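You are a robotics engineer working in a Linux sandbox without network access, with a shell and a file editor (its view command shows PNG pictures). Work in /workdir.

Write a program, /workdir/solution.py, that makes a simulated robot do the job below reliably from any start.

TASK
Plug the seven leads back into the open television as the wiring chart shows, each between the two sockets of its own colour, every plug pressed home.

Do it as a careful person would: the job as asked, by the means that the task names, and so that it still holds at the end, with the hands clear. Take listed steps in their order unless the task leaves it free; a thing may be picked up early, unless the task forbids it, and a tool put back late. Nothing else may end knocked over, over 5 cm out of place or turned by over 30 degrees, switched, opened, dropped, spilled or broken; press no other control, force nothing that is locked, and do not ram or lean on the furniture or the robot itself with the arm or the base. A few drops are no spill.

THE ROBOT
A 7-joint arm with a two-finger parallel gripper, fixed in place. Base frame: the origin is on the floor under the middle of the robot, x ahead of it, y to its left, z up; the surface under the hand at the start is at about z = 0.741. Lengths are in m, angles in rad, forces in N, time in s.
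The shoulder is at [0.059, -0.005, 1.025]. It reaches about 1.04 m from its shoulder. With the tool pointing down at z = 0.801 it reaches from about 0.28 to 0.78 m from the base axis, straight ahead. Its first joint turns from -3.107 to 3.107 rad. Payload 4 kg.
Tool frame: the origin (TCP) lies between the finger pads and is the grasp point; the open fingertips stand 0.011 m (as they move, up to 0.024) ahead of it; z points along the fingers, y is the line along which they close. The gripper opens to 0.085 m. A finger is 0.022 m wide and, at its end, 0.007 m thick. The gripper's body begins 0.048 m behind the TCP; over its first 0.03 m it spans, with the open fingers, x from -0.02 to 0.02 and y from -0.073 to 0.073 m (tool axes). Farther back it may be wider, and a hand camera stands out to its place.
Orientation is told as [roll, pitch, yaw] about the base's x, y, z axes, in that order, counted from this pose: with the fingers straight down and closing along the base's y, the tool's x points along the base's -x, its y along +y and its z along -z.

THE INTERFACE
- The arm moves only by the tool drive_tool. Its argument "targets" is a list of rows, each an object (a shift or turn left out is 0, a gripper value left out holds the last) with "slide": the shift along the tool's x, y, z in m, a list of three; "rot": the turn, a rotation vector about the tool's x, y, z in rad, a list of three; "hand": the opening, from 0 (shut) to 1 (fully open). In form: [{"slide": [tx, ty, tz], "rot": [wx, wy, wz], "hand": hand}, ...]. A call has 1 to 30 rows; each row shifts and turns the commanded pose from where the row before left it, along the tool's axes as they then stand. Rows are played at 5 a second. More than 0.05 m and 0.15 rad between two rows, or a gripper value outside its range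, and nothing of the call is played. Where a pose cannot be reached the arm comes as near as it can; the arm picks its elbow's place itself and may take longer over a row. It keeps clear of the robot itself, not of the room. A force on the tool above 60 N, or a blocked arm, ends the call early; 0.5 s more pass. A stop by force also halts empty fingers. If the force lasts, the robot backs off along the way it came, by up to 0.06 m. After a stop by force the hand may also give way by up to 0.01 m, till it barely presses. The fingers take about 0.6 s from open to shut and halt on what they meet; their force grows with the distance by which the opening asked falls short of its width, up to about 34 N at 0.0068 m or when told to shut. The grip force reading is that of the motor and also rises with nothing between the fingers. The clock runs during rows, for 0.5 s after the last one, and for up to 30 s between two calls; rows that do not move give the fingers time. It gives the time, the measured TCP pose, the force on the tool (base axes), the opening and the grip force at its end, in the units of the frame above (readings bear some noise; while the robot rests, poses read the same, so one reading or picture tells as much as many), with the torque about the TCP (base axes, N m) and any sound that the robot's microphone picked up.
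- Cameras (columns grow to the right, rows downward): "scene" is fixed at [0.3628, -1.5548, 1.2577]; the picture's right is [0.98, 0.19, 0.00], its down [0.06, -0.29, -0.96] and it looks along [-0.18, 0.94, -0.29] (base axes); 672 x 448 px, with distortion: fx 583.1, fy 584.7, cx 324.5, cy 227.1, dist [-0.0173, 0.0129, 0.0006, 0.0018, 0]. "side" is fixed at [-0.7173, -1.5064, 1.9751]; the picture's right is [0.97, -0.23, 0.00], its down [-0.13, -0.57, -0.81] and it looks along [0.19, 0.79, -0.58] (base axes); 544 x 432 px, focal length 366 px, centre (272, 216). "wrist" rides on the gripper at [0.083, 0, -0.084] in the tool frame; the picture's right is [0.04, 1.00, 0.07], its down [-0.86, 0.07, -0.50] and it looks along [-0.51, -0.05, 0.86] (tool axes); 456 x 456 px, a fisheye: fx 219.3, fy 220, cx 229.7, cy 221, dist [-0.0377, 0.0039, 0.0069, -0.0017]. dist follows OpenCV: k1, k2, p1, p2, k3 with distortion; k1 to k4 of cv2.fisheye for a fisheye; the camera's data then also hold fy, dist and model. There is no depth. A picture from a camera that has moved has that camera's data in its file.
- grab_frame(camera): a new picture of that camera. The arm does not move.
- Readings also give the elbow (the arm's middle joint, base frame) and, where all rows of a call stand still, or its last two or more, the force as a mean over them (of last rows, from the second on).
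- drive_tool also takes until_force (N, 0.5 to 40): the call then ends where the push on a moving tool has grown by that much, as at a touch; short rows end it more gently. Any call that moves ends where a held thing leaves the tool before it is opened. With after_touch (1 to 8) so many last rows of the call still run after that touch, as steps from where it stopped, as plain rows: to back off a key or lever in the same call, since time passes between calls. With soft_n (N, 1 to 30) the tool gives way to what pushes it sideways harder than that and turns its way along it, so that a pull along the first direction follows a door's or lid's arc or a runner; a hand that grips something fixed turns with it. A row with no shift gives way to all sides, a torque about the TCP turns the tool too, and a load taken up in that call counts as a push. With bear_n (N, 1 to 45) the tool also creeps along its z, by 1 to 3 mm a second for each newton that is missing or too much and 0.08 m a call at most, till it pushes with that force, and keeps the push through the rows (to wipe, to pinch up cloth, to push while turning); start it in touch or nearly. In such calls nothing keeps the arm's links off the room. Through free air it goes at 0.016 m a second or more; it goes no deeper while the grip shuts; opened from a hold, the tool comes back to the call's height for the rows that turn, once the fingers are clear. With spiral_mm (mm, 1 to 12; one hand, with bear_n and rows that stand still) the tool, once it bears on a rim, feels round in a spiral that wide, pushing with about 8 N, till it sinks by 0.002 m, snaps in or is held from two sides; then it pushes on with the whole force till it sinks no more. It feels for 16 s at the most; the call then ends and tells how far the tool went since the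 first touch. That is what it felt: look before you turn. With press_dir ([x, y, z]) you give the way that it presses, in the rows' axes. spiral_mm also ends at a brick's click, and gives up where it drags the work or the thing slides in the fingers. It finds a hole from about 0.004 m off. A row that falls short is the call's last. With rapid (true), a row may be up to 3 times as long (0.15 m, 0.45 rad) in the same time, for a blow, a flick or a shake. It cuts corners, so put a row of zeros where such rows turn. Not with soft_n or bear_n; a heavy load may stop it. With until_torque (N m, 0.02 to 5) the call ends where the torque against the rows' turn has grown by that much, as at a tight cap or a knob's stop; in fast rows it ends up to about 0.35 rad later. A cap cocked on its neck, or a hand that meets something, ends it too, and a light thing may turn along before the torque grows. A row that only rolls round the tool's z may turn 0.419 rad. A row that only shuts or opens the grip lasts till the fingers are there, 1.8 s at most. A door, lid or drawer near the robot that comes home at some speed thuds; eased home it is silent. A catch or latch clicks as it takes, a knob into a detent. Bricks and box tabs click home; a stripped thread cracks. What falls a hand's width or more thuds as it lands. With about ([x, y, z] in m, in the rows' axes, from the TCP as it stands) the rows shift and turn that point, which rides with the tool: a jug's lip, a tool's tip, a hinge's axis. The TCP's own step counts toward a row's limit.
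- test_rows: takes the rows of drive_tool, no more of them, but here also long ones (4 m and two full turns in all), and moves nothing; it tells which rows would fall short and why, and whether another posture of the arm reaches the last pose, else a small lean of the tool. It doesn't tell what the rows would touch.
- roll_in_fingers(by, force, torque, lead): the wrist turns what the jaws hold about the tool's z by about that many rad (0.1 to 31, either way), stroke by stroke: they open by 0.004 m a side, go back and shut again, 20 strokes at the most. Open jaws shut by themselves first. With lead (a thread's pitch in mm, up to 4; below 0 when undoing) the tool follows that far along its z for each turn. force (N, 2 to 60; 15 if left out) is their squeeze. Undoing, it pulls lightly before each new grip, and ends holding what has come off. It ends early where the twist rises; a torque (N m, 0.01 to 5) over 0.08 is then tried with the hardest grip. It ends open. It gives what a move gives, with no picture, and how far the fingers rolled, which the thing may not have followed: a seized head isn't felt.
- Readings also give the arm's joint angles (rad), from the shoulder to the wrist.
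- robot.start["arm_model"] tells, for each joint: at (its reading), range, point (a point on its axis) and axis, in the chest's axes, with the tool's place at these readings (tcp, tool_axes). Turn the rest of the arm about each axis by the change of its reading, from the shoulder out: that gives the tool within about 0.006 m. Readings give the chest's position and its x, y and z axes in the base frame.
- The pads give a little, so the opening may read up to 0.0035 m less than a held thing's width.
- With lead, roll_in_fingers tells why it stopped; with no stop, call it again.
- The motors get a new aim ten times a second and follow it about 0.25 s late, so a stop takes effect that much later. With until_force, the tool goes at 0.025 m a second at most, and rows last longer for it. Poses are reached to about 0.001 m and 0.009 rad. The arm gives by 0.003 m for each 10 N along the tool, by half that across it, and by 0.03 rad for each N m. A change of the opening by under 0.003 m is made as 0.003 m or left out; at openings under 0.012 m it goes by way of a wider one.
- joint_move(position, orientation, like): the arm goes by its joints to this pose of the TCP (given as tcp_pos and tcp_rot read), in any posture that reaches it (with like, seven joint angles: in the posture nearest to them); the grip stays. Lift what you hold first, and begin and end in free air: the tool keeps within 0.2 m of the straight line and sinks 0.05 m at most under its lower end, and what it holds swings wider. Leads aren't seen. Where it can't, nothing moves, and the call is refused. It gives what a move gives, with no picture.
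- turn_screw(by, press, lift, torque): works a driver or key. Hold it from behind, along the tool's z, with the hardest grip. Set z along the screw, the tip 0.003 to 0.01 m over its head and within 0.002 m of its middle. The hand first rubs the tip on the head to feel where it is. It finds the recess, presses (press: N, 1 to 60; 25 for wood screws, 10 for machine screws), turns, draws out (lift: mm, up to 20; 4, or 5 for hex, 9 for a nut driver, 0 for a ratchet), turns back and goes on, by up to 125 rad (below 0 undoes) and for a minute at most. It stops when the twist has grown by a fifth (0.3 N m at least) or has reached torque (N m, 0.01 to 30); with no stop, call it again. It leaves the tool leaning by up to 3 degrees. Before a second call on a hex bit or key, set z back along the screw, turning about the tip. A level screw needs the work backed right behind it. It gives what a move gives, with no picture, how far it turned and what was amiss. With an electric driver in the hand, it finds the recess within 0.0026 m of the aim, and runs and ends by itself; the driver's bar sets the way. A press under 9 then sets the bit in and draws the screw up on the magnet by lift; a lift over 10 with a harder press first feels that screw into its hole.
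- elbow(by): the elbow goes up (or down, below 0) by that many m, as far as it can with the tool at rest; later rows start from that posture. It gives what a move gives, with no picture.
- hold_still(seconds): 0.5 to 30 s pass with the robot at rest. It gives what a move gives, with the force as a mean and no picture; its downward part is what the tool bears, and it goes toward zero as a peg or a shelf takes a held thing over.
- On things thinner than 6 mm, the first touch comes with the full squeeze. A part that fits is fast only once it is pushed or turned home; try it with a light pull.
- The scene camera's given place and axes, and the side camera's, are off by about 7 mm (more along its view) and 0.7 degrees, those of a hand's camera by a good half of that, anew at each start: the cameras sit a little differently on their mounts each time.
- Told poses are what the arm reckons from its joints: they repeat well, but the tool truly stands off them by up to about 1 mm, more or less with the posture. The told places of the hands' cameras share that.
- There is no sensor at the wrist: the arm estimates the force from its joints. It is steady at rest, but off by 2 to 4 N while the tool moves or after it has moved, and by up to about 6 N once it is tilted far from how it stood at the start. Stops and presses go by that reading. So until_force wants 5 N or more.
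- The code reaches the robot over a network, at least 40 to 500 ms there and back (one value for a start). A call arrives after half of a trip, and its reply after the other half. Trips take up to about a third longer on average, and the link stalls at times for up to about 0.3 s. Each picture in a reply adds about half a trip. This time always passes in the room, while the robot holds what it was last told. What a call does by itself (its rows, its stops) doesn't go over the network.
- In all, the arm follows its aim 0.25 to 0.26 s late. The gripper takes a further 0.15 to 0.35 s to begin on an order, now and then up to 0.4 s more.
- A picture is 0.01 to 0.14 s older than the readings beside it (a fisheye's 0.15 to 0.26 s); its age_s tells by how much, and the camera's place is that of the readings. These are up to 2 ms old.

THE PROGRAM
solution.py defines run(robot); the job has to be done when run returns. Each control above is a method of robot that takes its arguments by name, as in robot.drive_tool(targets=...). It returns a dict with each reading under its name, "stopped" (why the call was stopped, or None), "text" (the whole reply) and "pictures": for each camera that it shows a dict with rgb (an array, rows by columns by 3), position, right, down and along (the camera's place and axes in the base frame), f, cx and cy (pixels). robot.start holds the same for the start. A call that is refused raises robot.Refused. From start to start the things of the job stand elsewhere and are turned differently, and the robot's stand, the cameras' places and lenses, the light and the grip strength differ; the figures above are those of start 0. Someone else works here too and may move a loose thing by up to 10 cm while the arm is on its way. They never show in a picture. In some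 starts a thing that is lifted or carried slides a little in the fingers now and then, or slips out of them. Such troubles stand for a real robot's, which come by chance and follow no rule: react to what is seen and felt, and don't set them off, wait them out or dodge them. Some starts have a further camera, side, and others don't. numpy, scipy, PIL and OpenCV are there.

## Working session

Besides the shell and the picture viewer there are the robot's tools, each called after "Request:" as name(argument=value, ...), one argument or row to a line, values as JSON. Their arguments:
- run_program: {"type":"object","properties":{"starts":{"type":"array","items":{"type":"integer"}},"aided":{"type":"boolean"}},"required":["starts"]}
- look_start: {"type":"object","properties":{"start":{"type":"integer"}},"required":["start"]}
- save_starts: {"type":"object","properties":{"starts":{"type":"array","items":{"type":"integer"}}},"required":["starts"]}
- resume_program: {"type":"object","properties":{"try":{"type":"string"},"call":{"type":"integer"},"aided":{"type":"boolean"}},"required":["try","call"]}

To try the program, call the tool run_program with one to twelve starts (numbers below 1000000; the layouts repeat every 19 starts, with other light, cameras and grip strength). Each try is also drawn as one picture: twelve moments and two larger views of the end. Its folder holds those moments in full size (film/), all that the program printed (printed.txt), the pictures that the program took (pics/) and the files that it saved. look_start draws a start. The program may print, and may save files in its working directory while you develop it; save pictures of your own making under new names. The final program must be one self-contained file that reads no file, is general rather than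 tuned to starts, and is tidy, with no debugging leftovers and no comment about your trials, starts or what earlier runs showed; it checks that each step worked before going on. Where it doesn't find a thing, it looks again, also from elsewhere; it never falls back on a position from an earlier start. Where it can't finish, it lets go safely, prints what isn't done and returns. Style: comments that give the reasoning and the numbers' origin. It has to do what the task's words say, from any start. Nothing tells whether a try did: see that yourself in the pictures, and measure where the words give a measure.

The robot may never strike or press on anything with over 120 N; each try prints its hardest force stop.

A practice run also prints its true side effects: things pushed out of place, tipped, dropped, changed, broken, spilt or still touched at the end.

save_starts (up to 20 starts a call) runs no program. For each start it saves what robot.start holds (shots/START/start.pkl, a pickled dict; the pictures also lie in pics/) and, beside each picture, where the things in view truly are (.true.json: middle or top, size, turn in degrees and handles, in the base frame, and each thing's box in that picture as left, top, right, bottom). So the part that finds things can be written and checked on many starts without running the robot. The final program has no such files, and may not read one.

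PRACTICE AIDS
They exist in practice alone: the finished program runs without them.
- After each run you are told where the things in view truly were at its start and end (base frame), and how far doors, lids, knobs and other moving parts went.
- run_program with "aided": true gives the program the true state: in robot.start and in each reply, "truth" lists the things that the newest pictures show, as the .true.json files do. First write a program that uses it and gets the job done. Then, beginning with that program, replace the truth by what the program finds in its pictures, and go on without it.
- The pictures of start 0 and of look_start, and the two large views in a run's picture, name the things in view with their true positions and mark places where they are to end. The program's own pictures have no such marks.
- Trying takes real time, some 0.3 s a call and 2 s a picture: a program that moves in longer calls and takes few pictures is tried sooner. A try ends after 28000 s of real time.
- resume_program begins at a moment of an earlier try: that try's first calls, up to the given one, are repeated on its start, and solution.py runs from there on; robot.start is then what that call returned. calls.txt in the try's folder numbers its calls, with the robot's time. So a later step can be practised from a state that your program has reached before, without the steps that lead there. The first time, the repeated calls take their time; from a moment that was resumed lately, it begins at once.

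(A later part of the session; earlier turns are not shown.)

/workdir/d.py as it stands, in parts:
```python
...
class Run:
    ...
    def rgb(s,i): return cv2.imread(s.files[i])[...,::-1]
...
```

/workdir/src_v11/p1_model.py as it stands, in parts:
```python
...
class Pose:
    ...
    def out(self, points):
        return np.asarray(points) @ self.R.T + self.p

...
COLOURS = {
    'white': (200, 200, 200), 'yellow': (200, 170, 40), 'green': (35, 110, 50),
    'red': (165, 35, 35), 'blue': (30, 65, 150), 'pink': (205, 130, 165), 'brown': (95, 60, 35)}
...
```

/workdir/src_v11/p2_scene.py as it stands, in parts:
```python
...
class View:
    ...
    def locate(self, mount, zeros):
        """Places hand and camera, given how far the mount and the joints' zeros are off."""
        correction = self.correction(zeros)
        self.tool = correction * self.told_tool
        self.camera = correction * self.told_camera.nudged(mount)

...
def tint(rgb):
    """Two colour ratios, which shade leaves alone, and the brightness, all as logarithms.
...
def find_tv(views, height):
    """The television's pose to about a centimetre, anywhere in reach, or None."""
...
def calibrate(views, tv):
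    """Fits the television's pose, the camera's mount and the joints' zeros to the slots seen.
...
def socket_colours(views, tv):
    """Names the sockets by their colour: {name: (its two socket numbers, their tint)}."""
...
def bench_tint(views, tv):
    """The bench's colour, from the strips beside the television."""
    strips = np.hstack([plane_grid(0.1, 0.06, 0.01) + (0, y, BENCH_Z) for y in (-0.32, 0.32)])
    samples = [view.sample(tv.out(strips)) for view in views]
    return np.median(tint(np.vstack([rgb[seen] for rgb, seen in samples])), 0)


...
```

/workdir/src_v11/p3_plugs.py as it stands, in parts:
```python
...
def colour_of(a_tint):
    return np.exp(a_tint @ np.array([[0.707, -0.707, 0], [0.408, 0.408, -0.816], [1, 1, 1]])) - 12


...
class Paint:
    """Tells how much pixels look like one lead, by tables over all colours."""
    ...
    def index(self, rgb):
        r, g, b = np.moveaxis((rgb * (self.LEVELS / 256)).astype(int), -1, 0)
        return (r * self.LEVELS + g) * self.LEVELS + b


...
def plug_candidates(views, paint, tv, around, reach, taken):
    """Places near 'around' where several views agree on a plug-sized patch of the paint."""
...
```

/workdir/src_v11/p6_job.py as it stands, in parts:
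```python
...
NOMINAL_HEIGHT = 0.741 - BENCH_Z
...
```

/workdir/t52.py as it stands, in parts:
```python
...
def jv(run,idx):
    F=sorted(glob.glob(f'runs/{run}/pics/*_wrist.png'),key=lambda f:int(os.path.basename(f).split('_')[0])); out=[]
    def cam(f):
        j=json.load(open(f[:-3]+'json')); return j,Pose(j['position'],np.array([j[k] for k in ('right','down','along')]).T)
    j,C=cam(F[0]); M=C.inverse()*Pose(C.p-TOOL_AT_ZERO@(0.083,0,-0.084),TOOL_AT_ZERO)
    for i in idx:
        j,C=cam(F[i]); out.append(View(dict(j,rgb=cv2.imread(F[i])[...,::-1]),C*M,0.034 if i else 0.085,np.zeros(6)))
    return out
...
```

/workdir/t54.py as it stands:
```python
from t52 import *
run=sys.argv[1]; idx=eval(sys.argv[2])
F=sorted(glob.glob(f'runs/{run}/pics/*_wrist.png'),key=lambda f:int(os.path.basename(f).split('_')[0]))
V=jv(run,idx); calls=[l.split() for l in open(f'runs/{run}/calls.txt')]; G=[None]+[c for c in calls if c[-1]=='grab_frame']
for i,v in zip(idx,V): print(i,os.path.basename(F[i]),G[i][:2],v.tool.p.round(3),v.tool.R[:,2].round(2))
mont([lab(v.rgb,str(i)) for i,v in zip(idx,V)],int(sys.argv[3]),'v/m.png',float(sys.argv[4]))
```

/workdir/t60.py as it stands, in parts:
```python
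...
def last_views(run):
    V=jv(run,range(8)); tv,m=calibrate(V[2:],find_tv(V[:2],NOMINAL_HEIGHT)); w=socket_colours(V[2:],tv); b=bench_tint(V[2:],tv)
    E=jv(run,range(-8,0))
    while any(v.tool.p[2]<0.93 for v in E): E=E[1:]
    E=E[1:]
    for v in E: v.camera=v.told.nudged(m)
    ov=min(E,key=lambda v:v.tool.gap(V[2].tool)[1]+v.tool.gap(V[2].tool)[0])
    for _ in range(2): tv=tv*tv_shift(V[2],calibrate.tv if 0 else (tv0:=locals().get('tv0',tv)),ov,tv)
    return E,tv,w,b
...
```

```bash
cd /workdir; export OMP_NUM_THREADS=1 OPENBLAS_NUM_THREADS=1; sed -i 's/tv,m=calibrate(V\[2:\],find_tv(V\[:2\],NOMINAL_HEIGHT));/tv,m=calibrate(V[2:],find_tv(V[:2],NOMINAL_HEIGHT))[:2];/' t52.py; cat src/p2_scene.py
```

```text
# ---------------------------------------------------------------------------
# Pictures, the television and the chart
# ---------------------------------------------------------------------------

# Errors in height to allow for: the stand's height and the camera's place along its view may each
# be a centimetre off, which changes the scale of all that is seen.
RISES = (0.0, -0.011, 0.011, -0.022, 0.022)


class View:
    """One picture of the wrist's fisheye camera, with the arm as it stood when it was taken."""

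    def __init__(self, picture, arm):
        self.rgb = np.asarray(picture['rgb'], np.float32)
        self.focal = np.array([picture['f'], picture.get('fy', picture['f'])])
        self.centre = np.array([picture['cx'], picture['cy']])
        self.dist = picture['dist']
        u, _, vt = np.linalg.svd(np.array([picture[k] for k in ('right', 'down', 'along')]).T)
        self.told_tool, self.told_camera = arm.told_pose, Pose(picture['position'], u @ vt)
        self.correction = functools.partial(arm.kinematics.correction, arm.joints)
        self.opening = arm.opening
        self.locate(arm.mount, arm.zeros)
        self.free = self._free_pixels()
        self.striking = unlike(self.rgb, cv2.medianBlur(np.uint8(self.rgb), 61))

    def locate(self, mount, zeros):
        """Places hand and camera, given how far the mount and the joints' zeros are off."""
        correction = self.correction(zeros)
        self.tool = correction * self.told_tool
        self.camera = correction * self.told_camera.nudged(mount)

    def project(self, points):
        q = self.camera.into(points)
        r = np.hypot(q[..., 0], q[..., 1]) + 1e-12
        t = np.minimum(np.arctan2(r, q[..., 2]), 1.5)
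        k, t2 = self.dist, t * t
        bent = t * (1 + t2 * (k[0] + t2 * (k[1] + t2 * (k[2] + t2 * k[3]))))
        return q[..., :2] * (bent / r)[..., None] * self.focal + self.centre

    def _free_pixels(self):
        """1 where the picture shows the room: inside the lens's circle and beside the hand."""
        free = np.zeros(self.rgb.shape[:2], np.uint8)
        rim = self.project(self.camera.out((np.tan(1.11), 0, 1)))       # the lens sees 130 degrees
        cv2.circle(free, self.centre.astype(int), int(rim[0] - self.centre[0]), 1, -1)
        for low, high in hand_boxes(self.opening)[:9]:
            self._blank(free, self.tool.out(box_surface(low, high, 0.02)))
        return free.astype(np.float32)

    def _blank(self, mask, points):
        pixels = np.round(self.project(points)).astype(np.int32)
        cv2.fillConvexPoly(mask, cv2.convexHull(pixels), 0)

    def blank_chart(self, chart):
        """Leaves out the chart and its stand, tile by tile since the lens bends it."""
        tile = np.array([CHART_HEIGHT / 4, CHART_HALF_WIDTH / 3, 0])
        for corner in itertools.product(range(4), range(-3, 3), [0]):
            face = chart.out(box_surface(corner * tile, corner * tile + tile, 1))
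            self._blank(self.free, np.vstack([face, face * (1, 1, 0) + chart.p * UP]))

    def sample(self, points):
        """Colours at a grid of points, and whether they are in sight."""
        pixels = self.project(points)
        return look_up(self.rgb, pixels), look_up(self.free, pixels) > 0.99


def look_up(image, pixels):
    return cv2.remap(image, pixels.astype(np.float32), None, cv2.INTER_LINEAR)


def tint(rgb):
    """Two colour ratios, which shade leaves alone, and the brightness, all as logarithms.

    The 12 grey levels added keep the grain of dark pixels from looking like colour.
    """
    r, g, b = np.moveaxis(np.log(np.asarray(rgb, np.float32) + 12), -1, 0)
    return np.stack([(r - g) * 0.707, (r + g - 2 * b) * 0.408, (r + g + b) / 3], -1)


def pattern_of(rgb):
    """A picture made ready for matching: tints, the brightness played down as steel glares."""
    return tint(cv2.GaussianBlur(np.float32(rgb), (0, 0), 1)) * np.float32([1, 1, 0.3])


def tv_drawing(step, parts):
    """Parts of the television as seen from above, rows along x and columns along y."""
    grid = plane_grid(0.135, 0.218, step) / MM
    rgb = np.full(grid.shape, STEEL, np.float32)
    for x0, x1, y0, y1, _, colour in parts:
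        rgb[((grid[..., :2] >= (x0, y0)) & (grid[..., :2] <= (x1, y1))).all(-1)] = colour
    return rgb


def plane_picture(views, points):
    """The views merged on a plane, the nearest counting most; grey where none sees it."""
    total, weights = 0.15, 0.001
    for view in views:
        rgb, seen = view.sample(points)
        weight = (seen / np.linalg.norm(points - view.camera.p, axis=-1) ** 6)[..., None]
        total, weights = total + rgb * weight, weights + weight
    return pattern_of(total / weights)


def best_match(picture, pattern):
    """Best correlation of a pattern, and its offset in pixels from the picture's middle."""
    scores = cv2.matchTemplate(picture, pattern, cv2.TM_CCOEFF_NORMED)
    peak = np.unravel_index(scores.argmax(), scores.shape)
    return scores.max(), np.array(peak) - (np.array(scores.shape) - 1) / 2


def find_tv(views, height):
    """The television's pose to about a centimetre, anywhere in reach, or None."""
    step, middle = 5 * MM, np.array([0.5, 0.0, height])
    picture = plane_picture(views, middle - 0.012 * UP + plane_grid(0.7, 0.7, step))
    drawing, size, found = pattern_of(tv_drawing(step, TV_PARTS)), len(picture), []
    for degrees in range(-60, 61, 2):
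        spin = cv2.getRotationMatrix2D((size // 2, size // 2), -degrees, 1)
        turned = cv2.warpAffine(picture, spin, (size, size), borderMode=cv2.BORDER_REFLECT)
        score, offset = best_match(turned[20:-20, 20:-20], drawing)
        R = turn(np.radians(degrees) * UP)
        found.append((score, Pose(middle + R[:, :2] @ offset * step, R)))
    # The chart shows the same shapes, but only the real thing has slots.
    for (_, tv), rise in itertools.product(sorted(found, key=lambda f: -f[0])[:20], RISES):
        counts = sorted(len(sight_slots(view, tv.shifted(rise * UP), 18 * MM)) for view in views)
        DBG('tv', rise, counts)
        if sum(counts[-2:]) >= 8:
            return tv
    return None


def find_chart(views, tv, wiring):
    """The pose of the chart that shows this wiring, or None. The hand has to stay off it."""
    step, found = 5 * MM, []
    drawing = 0.5 * tv_drawing(step / CHART_SCALE, TV_PARTS[2:8]) + 70     # printed in pastel
    middle = (np.array(drawing.shape[:2]) - 1) / 2
    for name, (pair, _) in wiring.items():
        ends = np.round(middle + SOCKETS[pair, :2] * CHART_SCALE / step).astype(int)[:, ::-1]
        cv2.line(drawing, ends[0], ends[1], COLOURS[name])
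        for end in ends:
            cv2.rectangle(drawing, end - (2, 1), end + (2, 1), COLOURS[name], -1)
    drawing = pattern_of(drawing)
    strip = plane_grid(len(drawing) // 2 * step, 0.4, step) + (CHART_MIDDLE, 0, 0)

    def try_plane(back, yaw):
        chart = tv * Pose((back, 0, BENCH_Z), turn(yaw * UP) @ turn((0, -CHART_SLOPE, 0)))
        score, offset = best_match(plane_picture(views, chart.out(strip)), drawing)
        found.append((score, back, yaw, chart.shifted(chart.R[:, 1] * offset[1] * step)))

    for back, yaw in itertools.product(np.arange(0.14, 0.36, 0.015), np.arange(-0.4, 0.41, 0.1)):
        try_plane(back, yaw)
    _, back, yaw, _ = max(found, key=lambda f: f[0])
    for i, j in itertools.product(range(-2, 3), repeat=2):
        try_plane(back + 0.004 * i, yaw + 0.025 * j)
    score, back, yaw, chart = max(found, key=lambda f: f[0])
    DBG('chart score', score, back, yaw, tv.into(chart.p))
    return chart if score > 0.35 else None


def slot_pattern(step):
    """A socket's top: a dark slot, 6 mm by 9 to 13 mm, in a lighter block."""
    grid = np.abs(plane_grid(8 * MM, 10 * MM, step)) / MM
    slot = np.clip(3.5 - grid[..., 0], 0, 1) * np.clip((7 - grid[..., 1]) / 3, 0, 1)
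    return cv2.GaussianBlur((1 - slot).astype(np.float32), (0, 0), 0.8 * MM / step)


def sight_slots(view, tv, reach, likeness=0.55):
    """(socket number, pixel) for the slots seen within reach of where they are expected."""
    step = 0.5 * MM
    pattern = slot_pattern(step)
    patch = plane_grid(8 * MM + reach, 10 * MM + reach, step)
    maps = {}
    for k, socket in enumerate(SOCKETS):
        rgb, seen = view.sample(tv.out(socket + patch))
        ray = view.camera.p - tv.out(socket)
        if seen.all() and np.linalg.norm(ray) < 0.45 and unit(ray)[2] > 0.55:
            maps[k] = cv2.matchTemplate(rgb.max(-1), pattern, cv2.TM_CCOEFF_NORMED)
    if not maps:
        return []
    # All slots of one picture are off by nearly the same, which rules out look-alikes.
    shared = sum(cv2.GaussianBlur(np.maximum(m, 0) ** 2, (0, 0), 2) for m in maps.values())
    rows, cols = np.indices(shared.shape)
    row, col = np.unravel_index(shared.argmax(), shared.shape)
    near = np.hypot(rows - row, cols - col) * step < 4 * MM
    sightings = []
    for k, m in maps.items():
        i, j = np.unravel_index((m * near).argmax(), m.shape)
        if m[i, j] < likeness or min(i, j) == 0 or max(i, j) == len(m) - 1:
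            continue
        peak = np.array([i + vertex(*m[i - 1:i + 2, j]), j + vertex(*m[i, j - 1:j + 2])])
        offset = np.append((peak - (len(m) - 1) / 2) * step, 0)
        sightings.append((k, view.project(tv.out(SOCKETS[k] + offset))))
    return sightings


def slot_offset(view, tv, socket):
    """How far off its place a slot shows from close by, less the 1.2 mm that the camera errs.

    Under glare, or with a plug in the way, it is no good match and is taken to be in its place.
    """
    step = 0.5 * MM
    rgb, _ = view.sample(tv.out(SOCKETS[socket] + plane_grid(17 * MM, 19 * MM, step)))
    likeness, pixels = best_match(rgb.max(-1), slot_pattern(step))
    offset = tv.R[:, :2] @ pixels * step * (likeness > 0.85)
    return unit(offset) * max(np.linalg.norm(offset) - 1.2 * MM, 0)


def vertex(before, at, after):
    """Where the parabola through three samples peaks, counted from the middle one."""
    return np.clip(0.5 * (after - before) / np.maximum(2 * at - before - after, 1e-6), -1, 1)


def calibrate(views, tv):
    """Fits the television's pose, the camera's mount and the joints' zeros to the slots seen.

    The told camera is several millimetres off, a slot forgives half of one. Views with wrist and
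    elbow turned different ways tell the unknowns apart. Returns (tv, mount, zeros), or None.
    """
    def place(x):
        # The first joint's zero only turns the whole scene, and the last one's the mount.
        for view in views:
            view.locate(x[6:12], np.pad(x[12:], 1))
        return tv.nudged(x[:6])

    def misfit(x):
        slots = place(x).out(SOCKETS)
        errors = [view.project(slots[[k for k, _ in seen]]) - [pixel for _, pixel in seen]
                  for view, seen in zip(views, sightings) if seen]
        # What the views cannot tell stays as told: 3 mrad in a joint counts as 0.3 pixels.
        return np.concatenate([np.concatenate(errors).ravel(), 10 * x[6:12], 100 * x[12:]])

    # The fit begins at the height and turn at which the most slots are seen.
    x = max((np.pad([0, 0, rise, 0, 0, yaw], (0, 11))
             for rise in RISES for yaw in (0, -0.025, 0.025)),
            key=lambda x: sum(len(sight_slots(view, place(x), 24 * MM, 0.7)) for view in views))
    for reach, tolerance in ((24, 3), (12, 1.5), (6, 0.5), (3, 0.25)):      # mm and pixels
        sightings = [sight_slots(view, place(x), reach * MM) for view in views]
        if sum(len(seen) >= 3 for seen in sightings) < 4:
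            return None
        fit = least_squares(misfit, x, loss='cauchy', f_scale=tolerance, x_scale=MM)
        x = fit.x
        DBG('cal', [len(s) for s in sightings], np.median(np.abs(fit.fun)), x * 1e3)
    # A wrong fit can suit a few views well. The right one finds half of all slots, and several
    # in every view but perhaps one.
    counts = sorted(len(sight_slots(view, place(x), 2 * MM)) for view in views)
    DBG('counts', counts)
    sound = np.median(np.abs(fit.fun)) < 0.4 and counts[1] >= 5 and np.mean(counts) >= 7
    return (place(x), x[6:12], np.pad(x[12:], 1)) if sound else None


def hues(tints):
    """Tints with their strength evened out, since a bright light washes colours out."""
    strength = np.linalg.norm(tints[:, :2], axis=1, keepdims=True) + 0.2    # white stays near 0
    return np.hstack([tints[:, :2] / strength, tints[:, 2:]])


def socket_colours(views, tv):
    """Names the sockets by their colour: {name: (its two socket numbers, their tint)}."""
    top = MM * np.array([[(x, y, 0) for x in (-7, 7.5) for y in range(-8, 9, 2)]])
    tints = []
    for socket in SOCKETS:
        samples = [view.sample(tv.out(socket + top)) for view in views]
        seen = np.array([np.median(tint(rgb[0]), 0) for rgb, free in samples if free.all()])
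        # Glare only ever adds light, so the darker half of the views shows the paint itself.
        tints.append(np.median(seen[seen[:, 2] <= np.median(seen[:, 2])], 0))
    tints = np.array(tints)
    wanted = np.repeat(tint(list(COLOURS.values())), 2, axis=0)
    _, order = linear_sum_assignment(((hues(wanted)[:, None] - hues(tints)) ** 2).sum(-1))
    return {name: (list(pair), tints[pair].mean(0))
            for name, pair in zip(COLOURS, order.reshape(-1, 2))}


def bench_tint(views, tv):
    """The bench's colour, from the strips beside the television."""
    strips = np.hstack([plane_grid(0.1, 0.06, 0.01) + (0, y, BENCH_Z) for y in (-0.32, 0.32)])
    samples = [view.sample(tv.out(strips)) for view in views]
    return np.median(tint(np.vstack([rgb[seen] for rgb, seen in samples])), 0)


def tv_shift(before, tv_before, now, tv):
    """How the television has moved, in its own frame, between two like views; or None."""
    grid = plane_grid(0.25, 0.33, MM) + (0, 0, -0.011)
    on_tv = np.uint8((np.abs(grid[..., :2]) < (0.13, 0.21)).all(-1))
    sift, features = cv2.SIFT_create(), []
    for view, frame, mask in ((before, tv_before, on_tv), (now, tv, 1)):
        rgb, seen = view.sample(frame.out(grid))
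        features.append(sift.detectAndCompute(np.uint8(rgb.mean(-1)), np.uint8(seen * mask)))
    (old, old_marks), (new, new_marks) = features
    if min(len(old), len(new)) < 10:
        return None
    pairs = np.float32([(old[a.queryIdx].pt, new[a.trainIdx].pt)
                        for a, b in cv2.BFMatcher().knnMatch(old_marks, new_marks, 2)
                        if a.distance < 0.7 * b.distance])
    if len(pairs) < 10:
        return None
    places = np.float32(pairs[..., ::-1] + grid[0, 0, :2] / MM)
    move, agree = cv2.estimateAffinePartial2D(places[:, 0].copy(), places[:, 1].copy(),
                                              ransacReprojThreshold=1.5)
    if move is None or agree.sum() < 10:
        return None
    return Pose((*(move[:, 2] * MM), 0), turn(np.arctan2(move[1, 0], move[0, 0]) * UP))
```

```bash
cd /workdir; cat src/p6_job.py; cat runs/036_start158/printed.txt
```

```text
# ---------------------------------------------------------------------------
# Looking round
# ---------------------------------------------------------------------------

# Socket tops over the floor, to a centimetre: the told bench height and the television's.
NOMINAL_HEIGHT = 0.741 - BENCH_Z
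# Merits of a fit: it is worth a closer look, it is taken for a plug, it surely is one.
FAINT_MERIT, LEAST_MERIT, SURE_MERIT = -0.25, 0.0, 0.5


def viewpoint(target, distance, yaw, pitch):
    """The hand's pose that has a target a little above the picture's middle, clear of the pads."""
    R = tool_axes((0, pitch, yaw))
    return Pose(target - R @ ((0.083, 0, -0.084) + distance * np.array([-0.2, 0, 0.98])), R)


class Lead:
    def __init__(self, name, sockets, paint):
        self.name, self.sockets, self.paint = name, sockets, paint
        self.seated = []        # the sockets that hold its plugs
        self.loose = []         # the poses of its other plugs, as far as they are known
        self.cord = None        # its cord, if that has been traced
        self.hidden = False     # whether a loose plug is only inferred from that
        self.burdens = []       # places where other leads lie across it
        self.mirages = []       # places that seemed to hold one of its plugs, but did not
        self.misses = 0         # how often it has had its turn since a plug last went in
        self.detour = DETOUR    # what laying it down elsewhere costs at present

    @property
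    def done(self):
        return len(self.seated) == 2

    @property
    def course(self):
        """All known points of it, from plug to plug."""
        cord = self.cord.points if self.cord else []
        return np.reshape([*(plug.p for plug in self.loose), *cord], (-1, 3))

    def moved(self, loose=()):
        """Forgets how it lay. With no guess at its loose plugs, they will be searched for."""
        self.loose, self.cord, self.hidden, self.burdens = list(loose), None, False, []


class Scout:
    """Keeps the picture of the room and the leads up to date, with the wrist's camera."""

    def __init__(self, arm):
        self.arm, self.room, self.leads = arm, None, []
        self.lookouts = []      # (view, the television's pose then) from the survey
        self.overview = None    # the latest view of all the television

    def look(self):
        view = self.arm.look()
        view.blank_chart(self.room.chart)
        return view

    def look_from(self, poses):
        self.room.furnish(self.leads)
        return [self.look() for pose in poses if self.arm.get_ready([pose], self.room)]

    def survey(self):
        """Finds the television, the chart and the leads, and calibrates camera and arm."""
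        arm = self.arm
        far = [View(arm.robot.start['pictures']['wrist'], arm)]
        high = NOMINAL_HEIGHT + 0.28        # 5 cm over the chart, wherever that stands
        arm.grip(0.034)
        for x, y in ((0.4, -0.08), (0.4, -0.2), (0.4, 0.04), (0.32, -0.08), (0.5, -0.08),
                     (0.36, 0.25), (0.36, -0.4), (0.4, -0.12)):
            arm.follow([arm.pose.shifted(max(high - arm.pose.p[2], 0) * UP)])
            pose = Pose((x, y, high), tool_axes((0, 0.2, np.pi)))
            if not arm.move_joints(pose, NEUTRAL):
                arm.follow([pose])
            far.append(arm.look())
            tv = find_tv(far[-4:], NOMINAL_HEIGHT)
            near = tv and self.views_all_round(tv)
            fit = near and calibrate(near, tv)
            if fit:
                break
        else:
            raise Setback('the television and its sockets are not to be made out')
        tv = fit[0]
        wiring, bench = socket_colours(near, tv), bench_tint(near, tv)
        self.room = Room(tv, find_chart(far + near, tv, wiring) or self.room.chart)
        # With the chart's place known, the arm can safely swing into other postures as well.
        tv, arm.mount, arm.zeros = calibrate(near + self.views_by_posture(near[0].tool), tv) or fit
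        self.room = Room(tv, self.room.chart)
        tints = {name: colour for name, (_, colour) in wiring.items()}
        self.leads = [Lead(name, pair, Paint(name, tints, bench))
                      for name, (pair, _) in wiring.items()]
        self.leads.sort(key=lambda lead: SOCKET_TURNS[lead.sockets].sum())
        self.lookouts, self.overview = [(view, tv) for view in near], near[0]
        DBGS('scene', tv=tv, chart=self.room.chart, mount=arm.mount, zeros=arm.zeros, wiring=wiring, bench=bench)
        for view in near:
            view.locate(arm.mount, arm.zeros)
            view.blank_chart(self.room.chart)
        self.search(near)

    def views_all_round(self, tv):
        """Pictures of the sockets with the wrist turned and tilted every way."""
        # Until the chart is found, it is taken to stand right behind the television.
        self.room = Room(tv, tv * Pose((0.15, 0, BENCH_Z), turn((0, -CHART_SLOPE, 0))))
        poses = [viewpoint(tv.out((0, y, 0)), distance, azimuth(tv.p) + quarters * np.pi / 2, pitch)
                 for y, distance, quarters, pitch in (
                     (0, 0.33, 2, 0.3), (-0.1, 0.27, 3, 0.4), (0.1, 0.27, 3, -0.1),
                     (0.1, 0.27, 2, 0.6), (-0.1, 0.27, 2, 0.6),
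                     (-0.1, 0.27, 1, -0.1), (0.1, 0.27, 1, 0.4))]
        return [self.arm.look() for pose in poses
                if self.arm.get_ready([self.room.raised(pose)], self.room)]

    def views_by_posture(self, pose):
        """Pictures from one pose in the most unlike postures: the elbow swung to either side (but
        kept well over the shoulder) and the wrist flipped or not.
        """
        arm, room, used, views = self.arm, self.room, [NEUTRAL], []
        postures = [q for margin, q in arm.postures_for([pose], room)
                    if margin > 0.15 and abs(q[1]) < 1.1]
        for _ in postures[:4]:
            used.append(max(postures, key=lambda q: -np.cos(q - used).sum(1).max()))
            if arm.take_posture(used[-1:], room) and arm.follow([pose]):
                views.append(arm.look())
                DBG('   posture view', arm.joints)
        return views

    def bench_views(self, variant):
        """Pictures of the bench round the television; each variant looks from other sides."""
        yaw = np.pi + (0, 0.8, -0.8)[variant % 3]
        places = self.room.tv.out([(x, y, BENCH_Z) for x, y in (
            (0.15, 0.36), (-0.08, 0.36), (-0.08, -0.34), (0.15, -0.34))])
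        return self.look_from([self.room.raised(viewpoint(place, 0.3, azimuth(place) + yaw, 0.35))
                               for place in places])

    def tv_views(self, lookouts):
        return self.look_from([self.room.tv * tv.inverse() * view.tool for view, tv in lookouts])

    def close_views(self, plug, variant):
        """Pictures of a plug from three sides, as low as the hand may go."""
        room, choices = self.room, []
        room.furnish(self.leads)
        for rank, yaw in enumerate(np.roll([np.pi, 2.1, -2.1, 1.0, -1.0], -variant)):
            R, poses = tool_axes((0, 0, azimuth(plug.p) + yaw)), []
            # The fingers stay beside the plug, where they do not hide it.
            for shift in ((-0.04, 0.1, 0), (-0.15, 0, 0), (-0.04, -0.1, 0)):
                pose = eased(Pose(plug.p + R @ shift + 0.07 * UP, R))
                while (room.air_under(pose.out(room.hull)).min() < 0.04
                       or room.entangling([pose] * 2)):
                    pose = pose.shifted(0.01 * UP)
                if room.passable([pose] * 2) and len(self.arm.kinematics.postures(pose)) > 5:
                    poses.append(pose)
            nearness = sum(0.4 + plug.p[2] - pose.p[2] for pose in poses)
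            choices.append((nearness - 0.02 * rank, poses))
        return self.look_from(max(choices, key=lambda choice: choice[0])[1])

    def plug_near(self, views, lead, around, reach, least, hint=None):
        """The surest further loose plug of a lead that the views show, or None.

        Boards and sockets have the leads' colours too, so the 'hint' where its cord ends counts.
        """
        tv, best = self.room.tv, None
        anchors = tv.out(SOCKETS[lead.seated])
        known = [*(anchors + 0.015 * UP), *(plug.p for plug in lead.loose), *lead.mirages]
        places = [place for place in plug_candidates(views, lead.paint, tv, around, reach, known)
                  if (np.linalg.norm(anchors - place, axis=1) < lead.paint.length + 0.03).all()]
        for place in places[:7] + ([hint.p] if hint else []):
            odd = oddness(tv, place, anchors, lead.paint.length)
            merit, plug = fit_plug(views, lead.paint, odd, place)
            if hint:
                merit += 0.15 if hint.gap(plug)[0] < 0.035 else -0.35
            is_socket = np.linalg.norm(tv.out(SOCKETS - 0.005 * UP) - plug.p, axis=1).min() < 0.013
            is_known = any(np.linalg.norm(plug.p - p) < 0.02 for p in known)
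            if merit > least and not is_socket and not is_known:
                least, best = merit, self.at_rest(plug)
            if least > SURE_MERIT:
                break
        DBG('   found', lead.name, least, best and (tv.into(best.p) * 1e3).round(), hint and (tv.into(hint.p) * 1e3).round())
        return best

    def at_rest(self, plug):
        """Evens out the noise of a fit where the plug plainly lies flat on the ground."""
        flat = Pose(plug.p, turn(azimuth(plug.R[:, 0]) * UP))
        resting = put_on_ground(flat, self.room)
        if abs(plug.R[2, 2]) > np.cos(0.12) and flat.gap(resting)[0] < 3 * MM:
            return flat.toward(resting, 0.4)
        return plug

    def trace(self, lead, views):
        """Traces a lead's cord from its known plugs; from only one, says where the other is."""
        plugs = [seat(self.room.tv, k, 0) for k in lead.seated] + lead.loose[::-1]
        air_under = self.room.air_under_cord
        lead.cord = trace_cord(views, lead.paint, air_under, *plugs) if plugs else None
        return plug_ending(lead.cord) if len(plugs) == 1 else None

    def spot(self, lead, views):
        """Searches all the bench for a lead's loose plugs and its cord."""
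        middle = self.room.bench.out((0.08, 0, 0))
        for _ in range(2 - len(lead.seated)):
            hint = self.trace(lead, views)
            plug = self.plug_near(views, lead, middle, (0.35, 0.58), FAINT_MERIT, hint)
            if plug or lead.seated:
                lead.loose.append(plug or hint)
        self.trace(lead, views)

    def search(self, views=None):
        """Looks all round for the leads whose whereabouts are not known, if there are any."""
        lost = [lead for lead in self.leads if not lead.done and not lead.loose]
        if not lost:
            return
        views = views or self.tv_views(self.lookouts[:5])
        views = views + self.bench_views(max(lead.misses for lead in lost))
        for lead in lost:
            self.spot(lead, views)
        free = [lead for lead in self.leads if lead.cord and not lead.seated]
        for lead in free:
            # Where two cords cross, the upper one shows.
            crossings = [(other, overlap(other.cord.points, lead.cord.points, 1.5 * MM))
                         for other in free if other is not lead]
            lead.burdens = [
                points.mean(0) for other, points in crossings if len(points)
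                and showing(views, other.paint, points) > 0.5 * showing(views, lead.paint, points)]
        DBGS('search', n=len(views), leads={x.name: (list(x.seated), list(x.loose), x.cord and list(x.cord), list(x.burdens)) for x in self.leads})

    def movable(self, patience):
        """The leads that lie quite free, and have had fewer turns than this."""
        return [lead for lead in self.leads if not lead.seated and lead.misses < patience
                and pinning_corner(lead, self.room.tv) is None]

    def stray(self):
        """A lead that lies loose on the television, where others would tie it in, or None."""
        for lead in self.movable(4):
            if (np.abs(self.room.tv.into(lead.course)[:, :2]) < TV_HALF - 0.01).all(1).sum() > 2:
                return lead
        return None

    def blocker(self, lead, lying):
        """Another lead on which this one's free plug would come to lie, or None.

        That only matters where the hand has little room anyway: against the television's edge,
        with finished leads about.
        """
        cramped = (abs(self.room.tv.into(lying.p)[1]) < TV_HALF[1] + 0.04
                   and any(other.done for other in self.leads))
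        for other in self.movable(2):
            if cramped and other is not lead and passing(lying.p, lying.p, other.course) < 0.03:
                return other
        return None

    def inspect(self, lead, plug):
        """Finds a plug, and its neighbours, anew from close by, since they may have been moved."""
        lead.loose.remove(plug)
        views, traced_in = [], [self.overview]
        for _ in range(2):
            views = self.close_views(plug, lead.misses)
            traced_in += views
            hint = self.trace(lead, traced_in) if lead.seated else None
            seen = self.plug_near(views, lead, plug.p, (0.11, 0.11), LEAST_MERIT, hint)
            DBGS('inspect', name=lead.name, n=len(views), guess=plug, found=[seen] if seen else [], seated=list(lead.seated), cord=lead.cord and list(lead.cord))
            DBG('   seen', lead.name, len(views), [(self.room.tv.into(q.p) * 1e3).round(1) for q in [plug, seen] if q], seen and DBGypr(self.room.tv.inverse() * seen), seen and DBGT(lead.name, seen))
            if not seen and not hint:
                lead.mirages.append(plug.p)
                lead.moved()
                raise Setback('its plug is not where it was expected')
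            expected, plug = plug, seen or hint
            if plug.gap(expected)[0] < (0.09 if seen else 0.04):
                break
        lead.loose.append(plug)
        lead.hidden = not seen
        self.trace(lead, traced_in)
        for other in self.leads:
            for near in [q for q in other.loose if other is not lead and q.gap(plug)[0] < 0.07]:
                other.loose.remove(near)
                other.loose.append(
                    self.plug_near(views, other, near.p, (0.06, 0.06), LEAST_MERIT) or near)
        return plug

    def follow_tv(self):
        """Checks from above that the television, which lies loose, is where it was."""
        for glance in range(4):
            views = self.tv_views(self.lookouts[:1])
            self.overview = views[0] if views else self.overview
            shift = views and tv_shift(*self.lookouts[0], views[0], self.room.tv)
            DBG('   tv shift', shift and shift.p * 1e3, shift and rotvec(shift.R)[2], self.arm.joints)
            # The arm's own reckoning is off by up to a millimetre.
            if not shift or np.abs(shift.out(SOCKETS) - SOCKETS).max() < 1.5 * MM:
                break
            if glance:
                self.room.tv = self.room.tv * shift
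            else:
                # That error varies with the posture, so a shift is measured in the survey's.
                self.arm.go_neutral(self.room)

    def level_tv(self):
        """Notes that the television has come down flat, off the cord that it lay on."""
        tv = self.room.tv
        drop = np.abs(tv.R[2, :2]) @ TV_HALF
        self.room.lay_tv(Pose(tv.p - drop * UP, turn(azimuth(tv.R[:, 0]) * UP)))

    def check_sockets(self):
        """Looks whether a plug has come out again: its socket's slot then shows."""
        self.follow_tv()
        views = self.tv_views(self.lookouts)
        # An open slot matches its pattern by 0.8 or more, a seated plug's black boot by up to 0.68.
        slots = collections.Counter(
            k for view in views for k, _ in sight_slots(view, self.room.tv, 2 * MM, 0.75))
        DBGS('check', n=len(views), seated=[k for lead in self.leads for k in lead.seated])
        DBG('slots', dict(slots))
        for lead in self.leads:
            if any(slots[k] >= 2 for k in lead.seated):
                lead.seated = [k for k in lead.seated if slots[k] < 2]
                lead.moved()


red lead: it is not to be seen
red lead: it is not to be seen
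red lead: it is not to be seen
red lead: it is not to be seen
red lead: it is not to be seen
red lead: it is not to be seen
red lead: it is not to be seen
red lead: it is not to be seen
red lead: it is not to be seen
pink lead: the fingers missed it
brown lead: the fingers missed it
red lead: it is not to be seen
red lead: it is not to be seen
red lead: it is not to be seen
red lead: it is not to be seen
red lead: it is not to be seen
red lead: it is not to be seen
red lead: it is not to be seen
red lead: it is not to be seen
red lead: its plug is not where it was expected
red lead: it is not to be seen
red lead: it is not to be seen
red lead: it is not to be seen
red lead: it is not to be seen
red lead: it is not to be seen
red lead: it is not to be seen
red lead: it is not to be seen
red lead: it is not to be seen
red lead: it is not to be seen
Not plugged in at both ends: red
```

```bash
cd /workdir; export OMP_NUM_THREADS=1 OPENBLAS_NUM_THREADS=1; python3 t54.py 036_start158 "[2,3,4,5,12,13,14,15,16]" 3 1.0; (time python3 t52.py 036 > v/t52.log 2>&1 &) ; cp v/m.png v/m158.png
```

```text
2 009_wrist.png ['8', '15.5'] [ 0.339 -0.08   0.999] [ 0.29 -0.07 -0.95]
3 013_wrist.png ['11', '21.1'] [ 0.384 -0.288  0.97 ] [ 0.09  0.38 -0.92]
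4 017_wrist.png ['14', '25.4'] [ 0.444 -0.01   0.969] [-0.02 -0.1  -1.  ]
5 021_wrist.png ['17', '31.1'] [0.324 0.026 0.971] [ 0.53 -0.12 -0.84]
12 072_wrist.png ['53', '150.8'] [ 0.338 -0.08   0.999] [ 0.29 -0.07 -0.96]
13 076_wrist.png ['56', '165.0'] [0.552 0.191 0.979] [ 0.33  0.11 -0.94]
14 079_wrist.png ['59', '169.6'] [0.336 0.218 0.979] [ 0.29  0.18 -0.94]
15 083_wrist.png ['62', '175.4'] [ 0.222 -0.341  0.978] [ 0.19 -0.29 -0.94]
16 086_wrist.png ['65', '180.0'] [ 0.429 -0.403  0.978] [ 0.25 -0.24 -0.94]
```

View /workdir/v/m158.png

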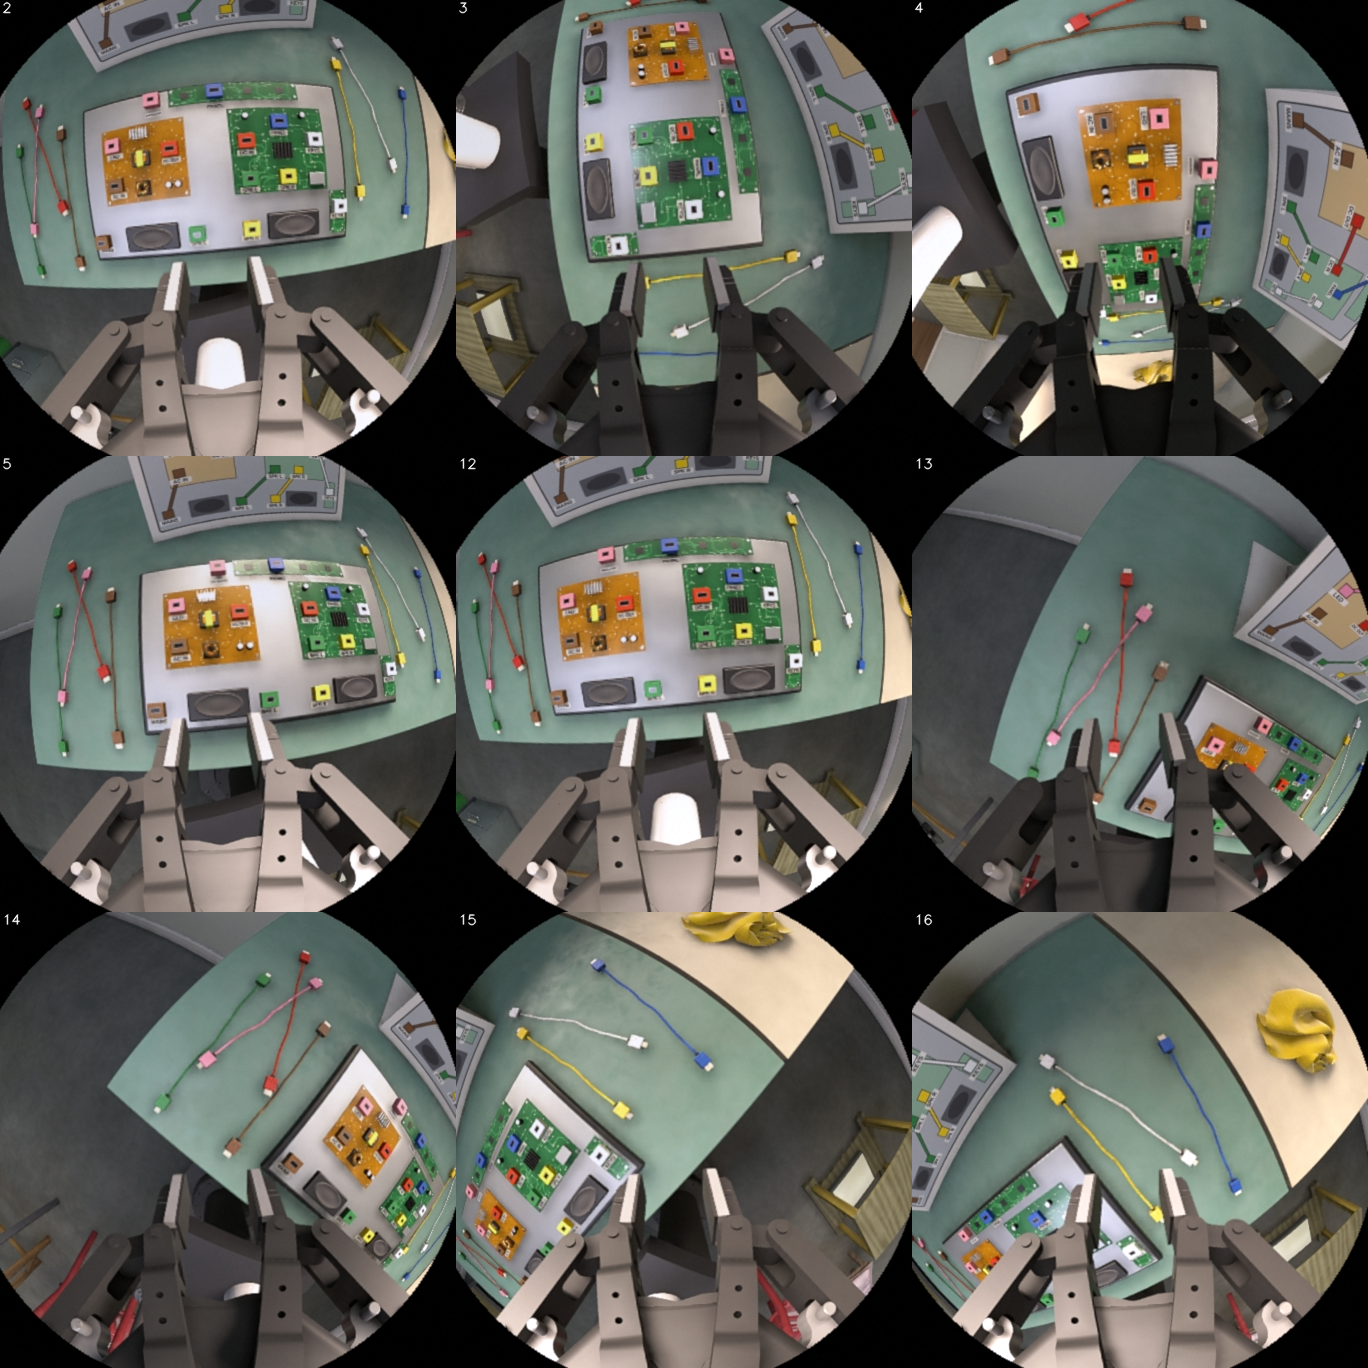

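```bash
cd /workdir; export OMP_NUM_THREADS=1 OPENBLAS_NUM_THREADS=1; grep -n "COLOURS" -A4 src/p1_model.py | head -30; cat > t77.py <<'E'
from t52 import *
run='036_start158'
V=jv(run,range(17)); tv,m=calibrate(V[2:9],find_tv(V[:2],NOMINAL_HEIGHT))[:2]; w=socket_colours(V[2:9],tv); b=bench_tint(V[2:9],tv)
for v in V: v.locate(m,np.zeros(7))
for n,(p,t) in w.items(): print(n,p,t,colour_of(t).round(), tint(COLOURS[n]))
P=Paint('red',{k:c[1] for k,c in w.items()},b)
for i,(x,y) in ((14,(270,1084-912)),(14,(304,957-912)),(13,(1126-912,577-456)),(13,(1114-912,745-456)),(5,(104,671-456)),(2,(63,206)),(2,(27,104))):
    c=V[i].rgb[y-1:y+2,x-1:x+2].mean((0,1)); print(i,c.round(),tint(c),P.lit_face[P.index(c)].round(2),P.any_face[P.index(c)].round(2))
print(plug_candidates(V[2:9]+V[13:],P,tv,tv.out((0.08,0,0)),(0.35,0.58),[]))
E
python3 t77.py
```

```text
130:COLOURS = {
131-    'white': (200, 200, 200), 'yellow': (200, 170, 40), 'green': (35, 110, 50),
132-    'red': (165, 35, 35), 'blue': (30, 65, 150), 'pink': (205, 130, 165), 'brown': (95, 60, 35)}
133-
134-# The television's other parts as boxes: x from, x to, y from, y to, top (mm), rough colour.
white [np.int64(1), np.int64(0)] [-0.0006 -0.0291  5.4731] [223. 223. 232.] [0.     0.     5.3566]
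yellow [np.int64(2), np.int64(3)] [0.0022 0.6078 5.2158] [224. 224. 100.] [0.1079 1.0845 4.8373]
green [np.int64(5), np.int64(4)] [-0.423   0.1667  4.7337] [ 78. 152.  87.] [-0.6744  0.1632  4.2604]
red [np.int64(6), np.int64(7)] [0.7451 0.8774 4.4924] [204.  63.  32.] [0.9375 0.541  4.2921]
blue [np.int64(9), np.int64(8)] [-0.1852 -0.545   4.7891] [ 72.  98. 176.] [-0.4285 -0.8542  4.3897]
pink [np.int64(10), np.int64(11)] [0.2801 0.0902 5.1766] [212. 139. 153.] [ 0.2998 -0.0068  5.1706]
brown [np.int64(13), np.int64(12)] [0.2197 0.4136 4.7106] [142. 101.  67.] [0.2801 0.5097 4.2665]
14 [209.  76.  67.] [0.6491 0.4625 4.7487] 0.17 0.19
14 [156.  47.  39.] [0.7452 0.5428 4.3753] 0.43 0.45
13 [149.  46.  39.] [0.7258 0.5211 4.3532] 0.43 0.46
13 [210.  72.  68.] [0.6852 0.4408 4.738 ] 0.12 0.15
5 [202.  64.  57.] [0.7336 0.5012 4.6404] 0.15 0.17
2 [184.  59.  52.] [0.7158 0.5002 4.5693] 0.16 0.19
2 [125.  40.  34.] [0.681  0.4982 4.2357] 0.38 0.52
[array([0.7035, 0.2382, 0.7571]), array([ 0.4599, -0.0431,  0.7975]), array([ 0.4349, -0.1513,  0.7974])]
```

```bash
cd /workdir; sleep 100; cat v/t52.log; ls -la v/m.png v/n.png
```

```text
036_start147 tv moved [0.4 0.2 0. ] -0.05 open slots []
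036_start148 tv moved [-0.2 -0.1  0. ] -0.16 open slots []
036_start149 tv moved [0.1 0.1 0. ] 0.02 open slots []
036_start150 tv moved [0.5 0.3 0. ] -0.04 open slots []
036_start151 tv moved [-0.1  0.1  0. ] 0.01 open slots []
036_start152 tv moved [-0.3 -0.2  0. ] 0.02 open slots []
036_start153 tv moved [ 0.2 -0.1  0. ] -0.04 open slots []
036_start154 tv moved [-0.1 -0.7  0. ] 0.0 open slots []
036_start155 tv moved [0.2 0.3 0. ] -0.04 open slots []
036_start156 tv moved [24.1 -1.7  0. ] -6.15 open slots []
036_start157 tv moved [0.6 0.2 0. ] 0.01 open slots [0, 3]
036_start158 tv moved [-0.8  0.5  0. ] 0.03 open slots [6, 7, 6, 7, 6, 6, 7, 6, 7, 6, 7, 6, 7]
-rw-r--r-- 1 agent agent 2208612 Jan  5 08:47 v/m.png
-rw-r--r-- 1 agent agent 1927374 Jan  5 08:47 v/n.png
```

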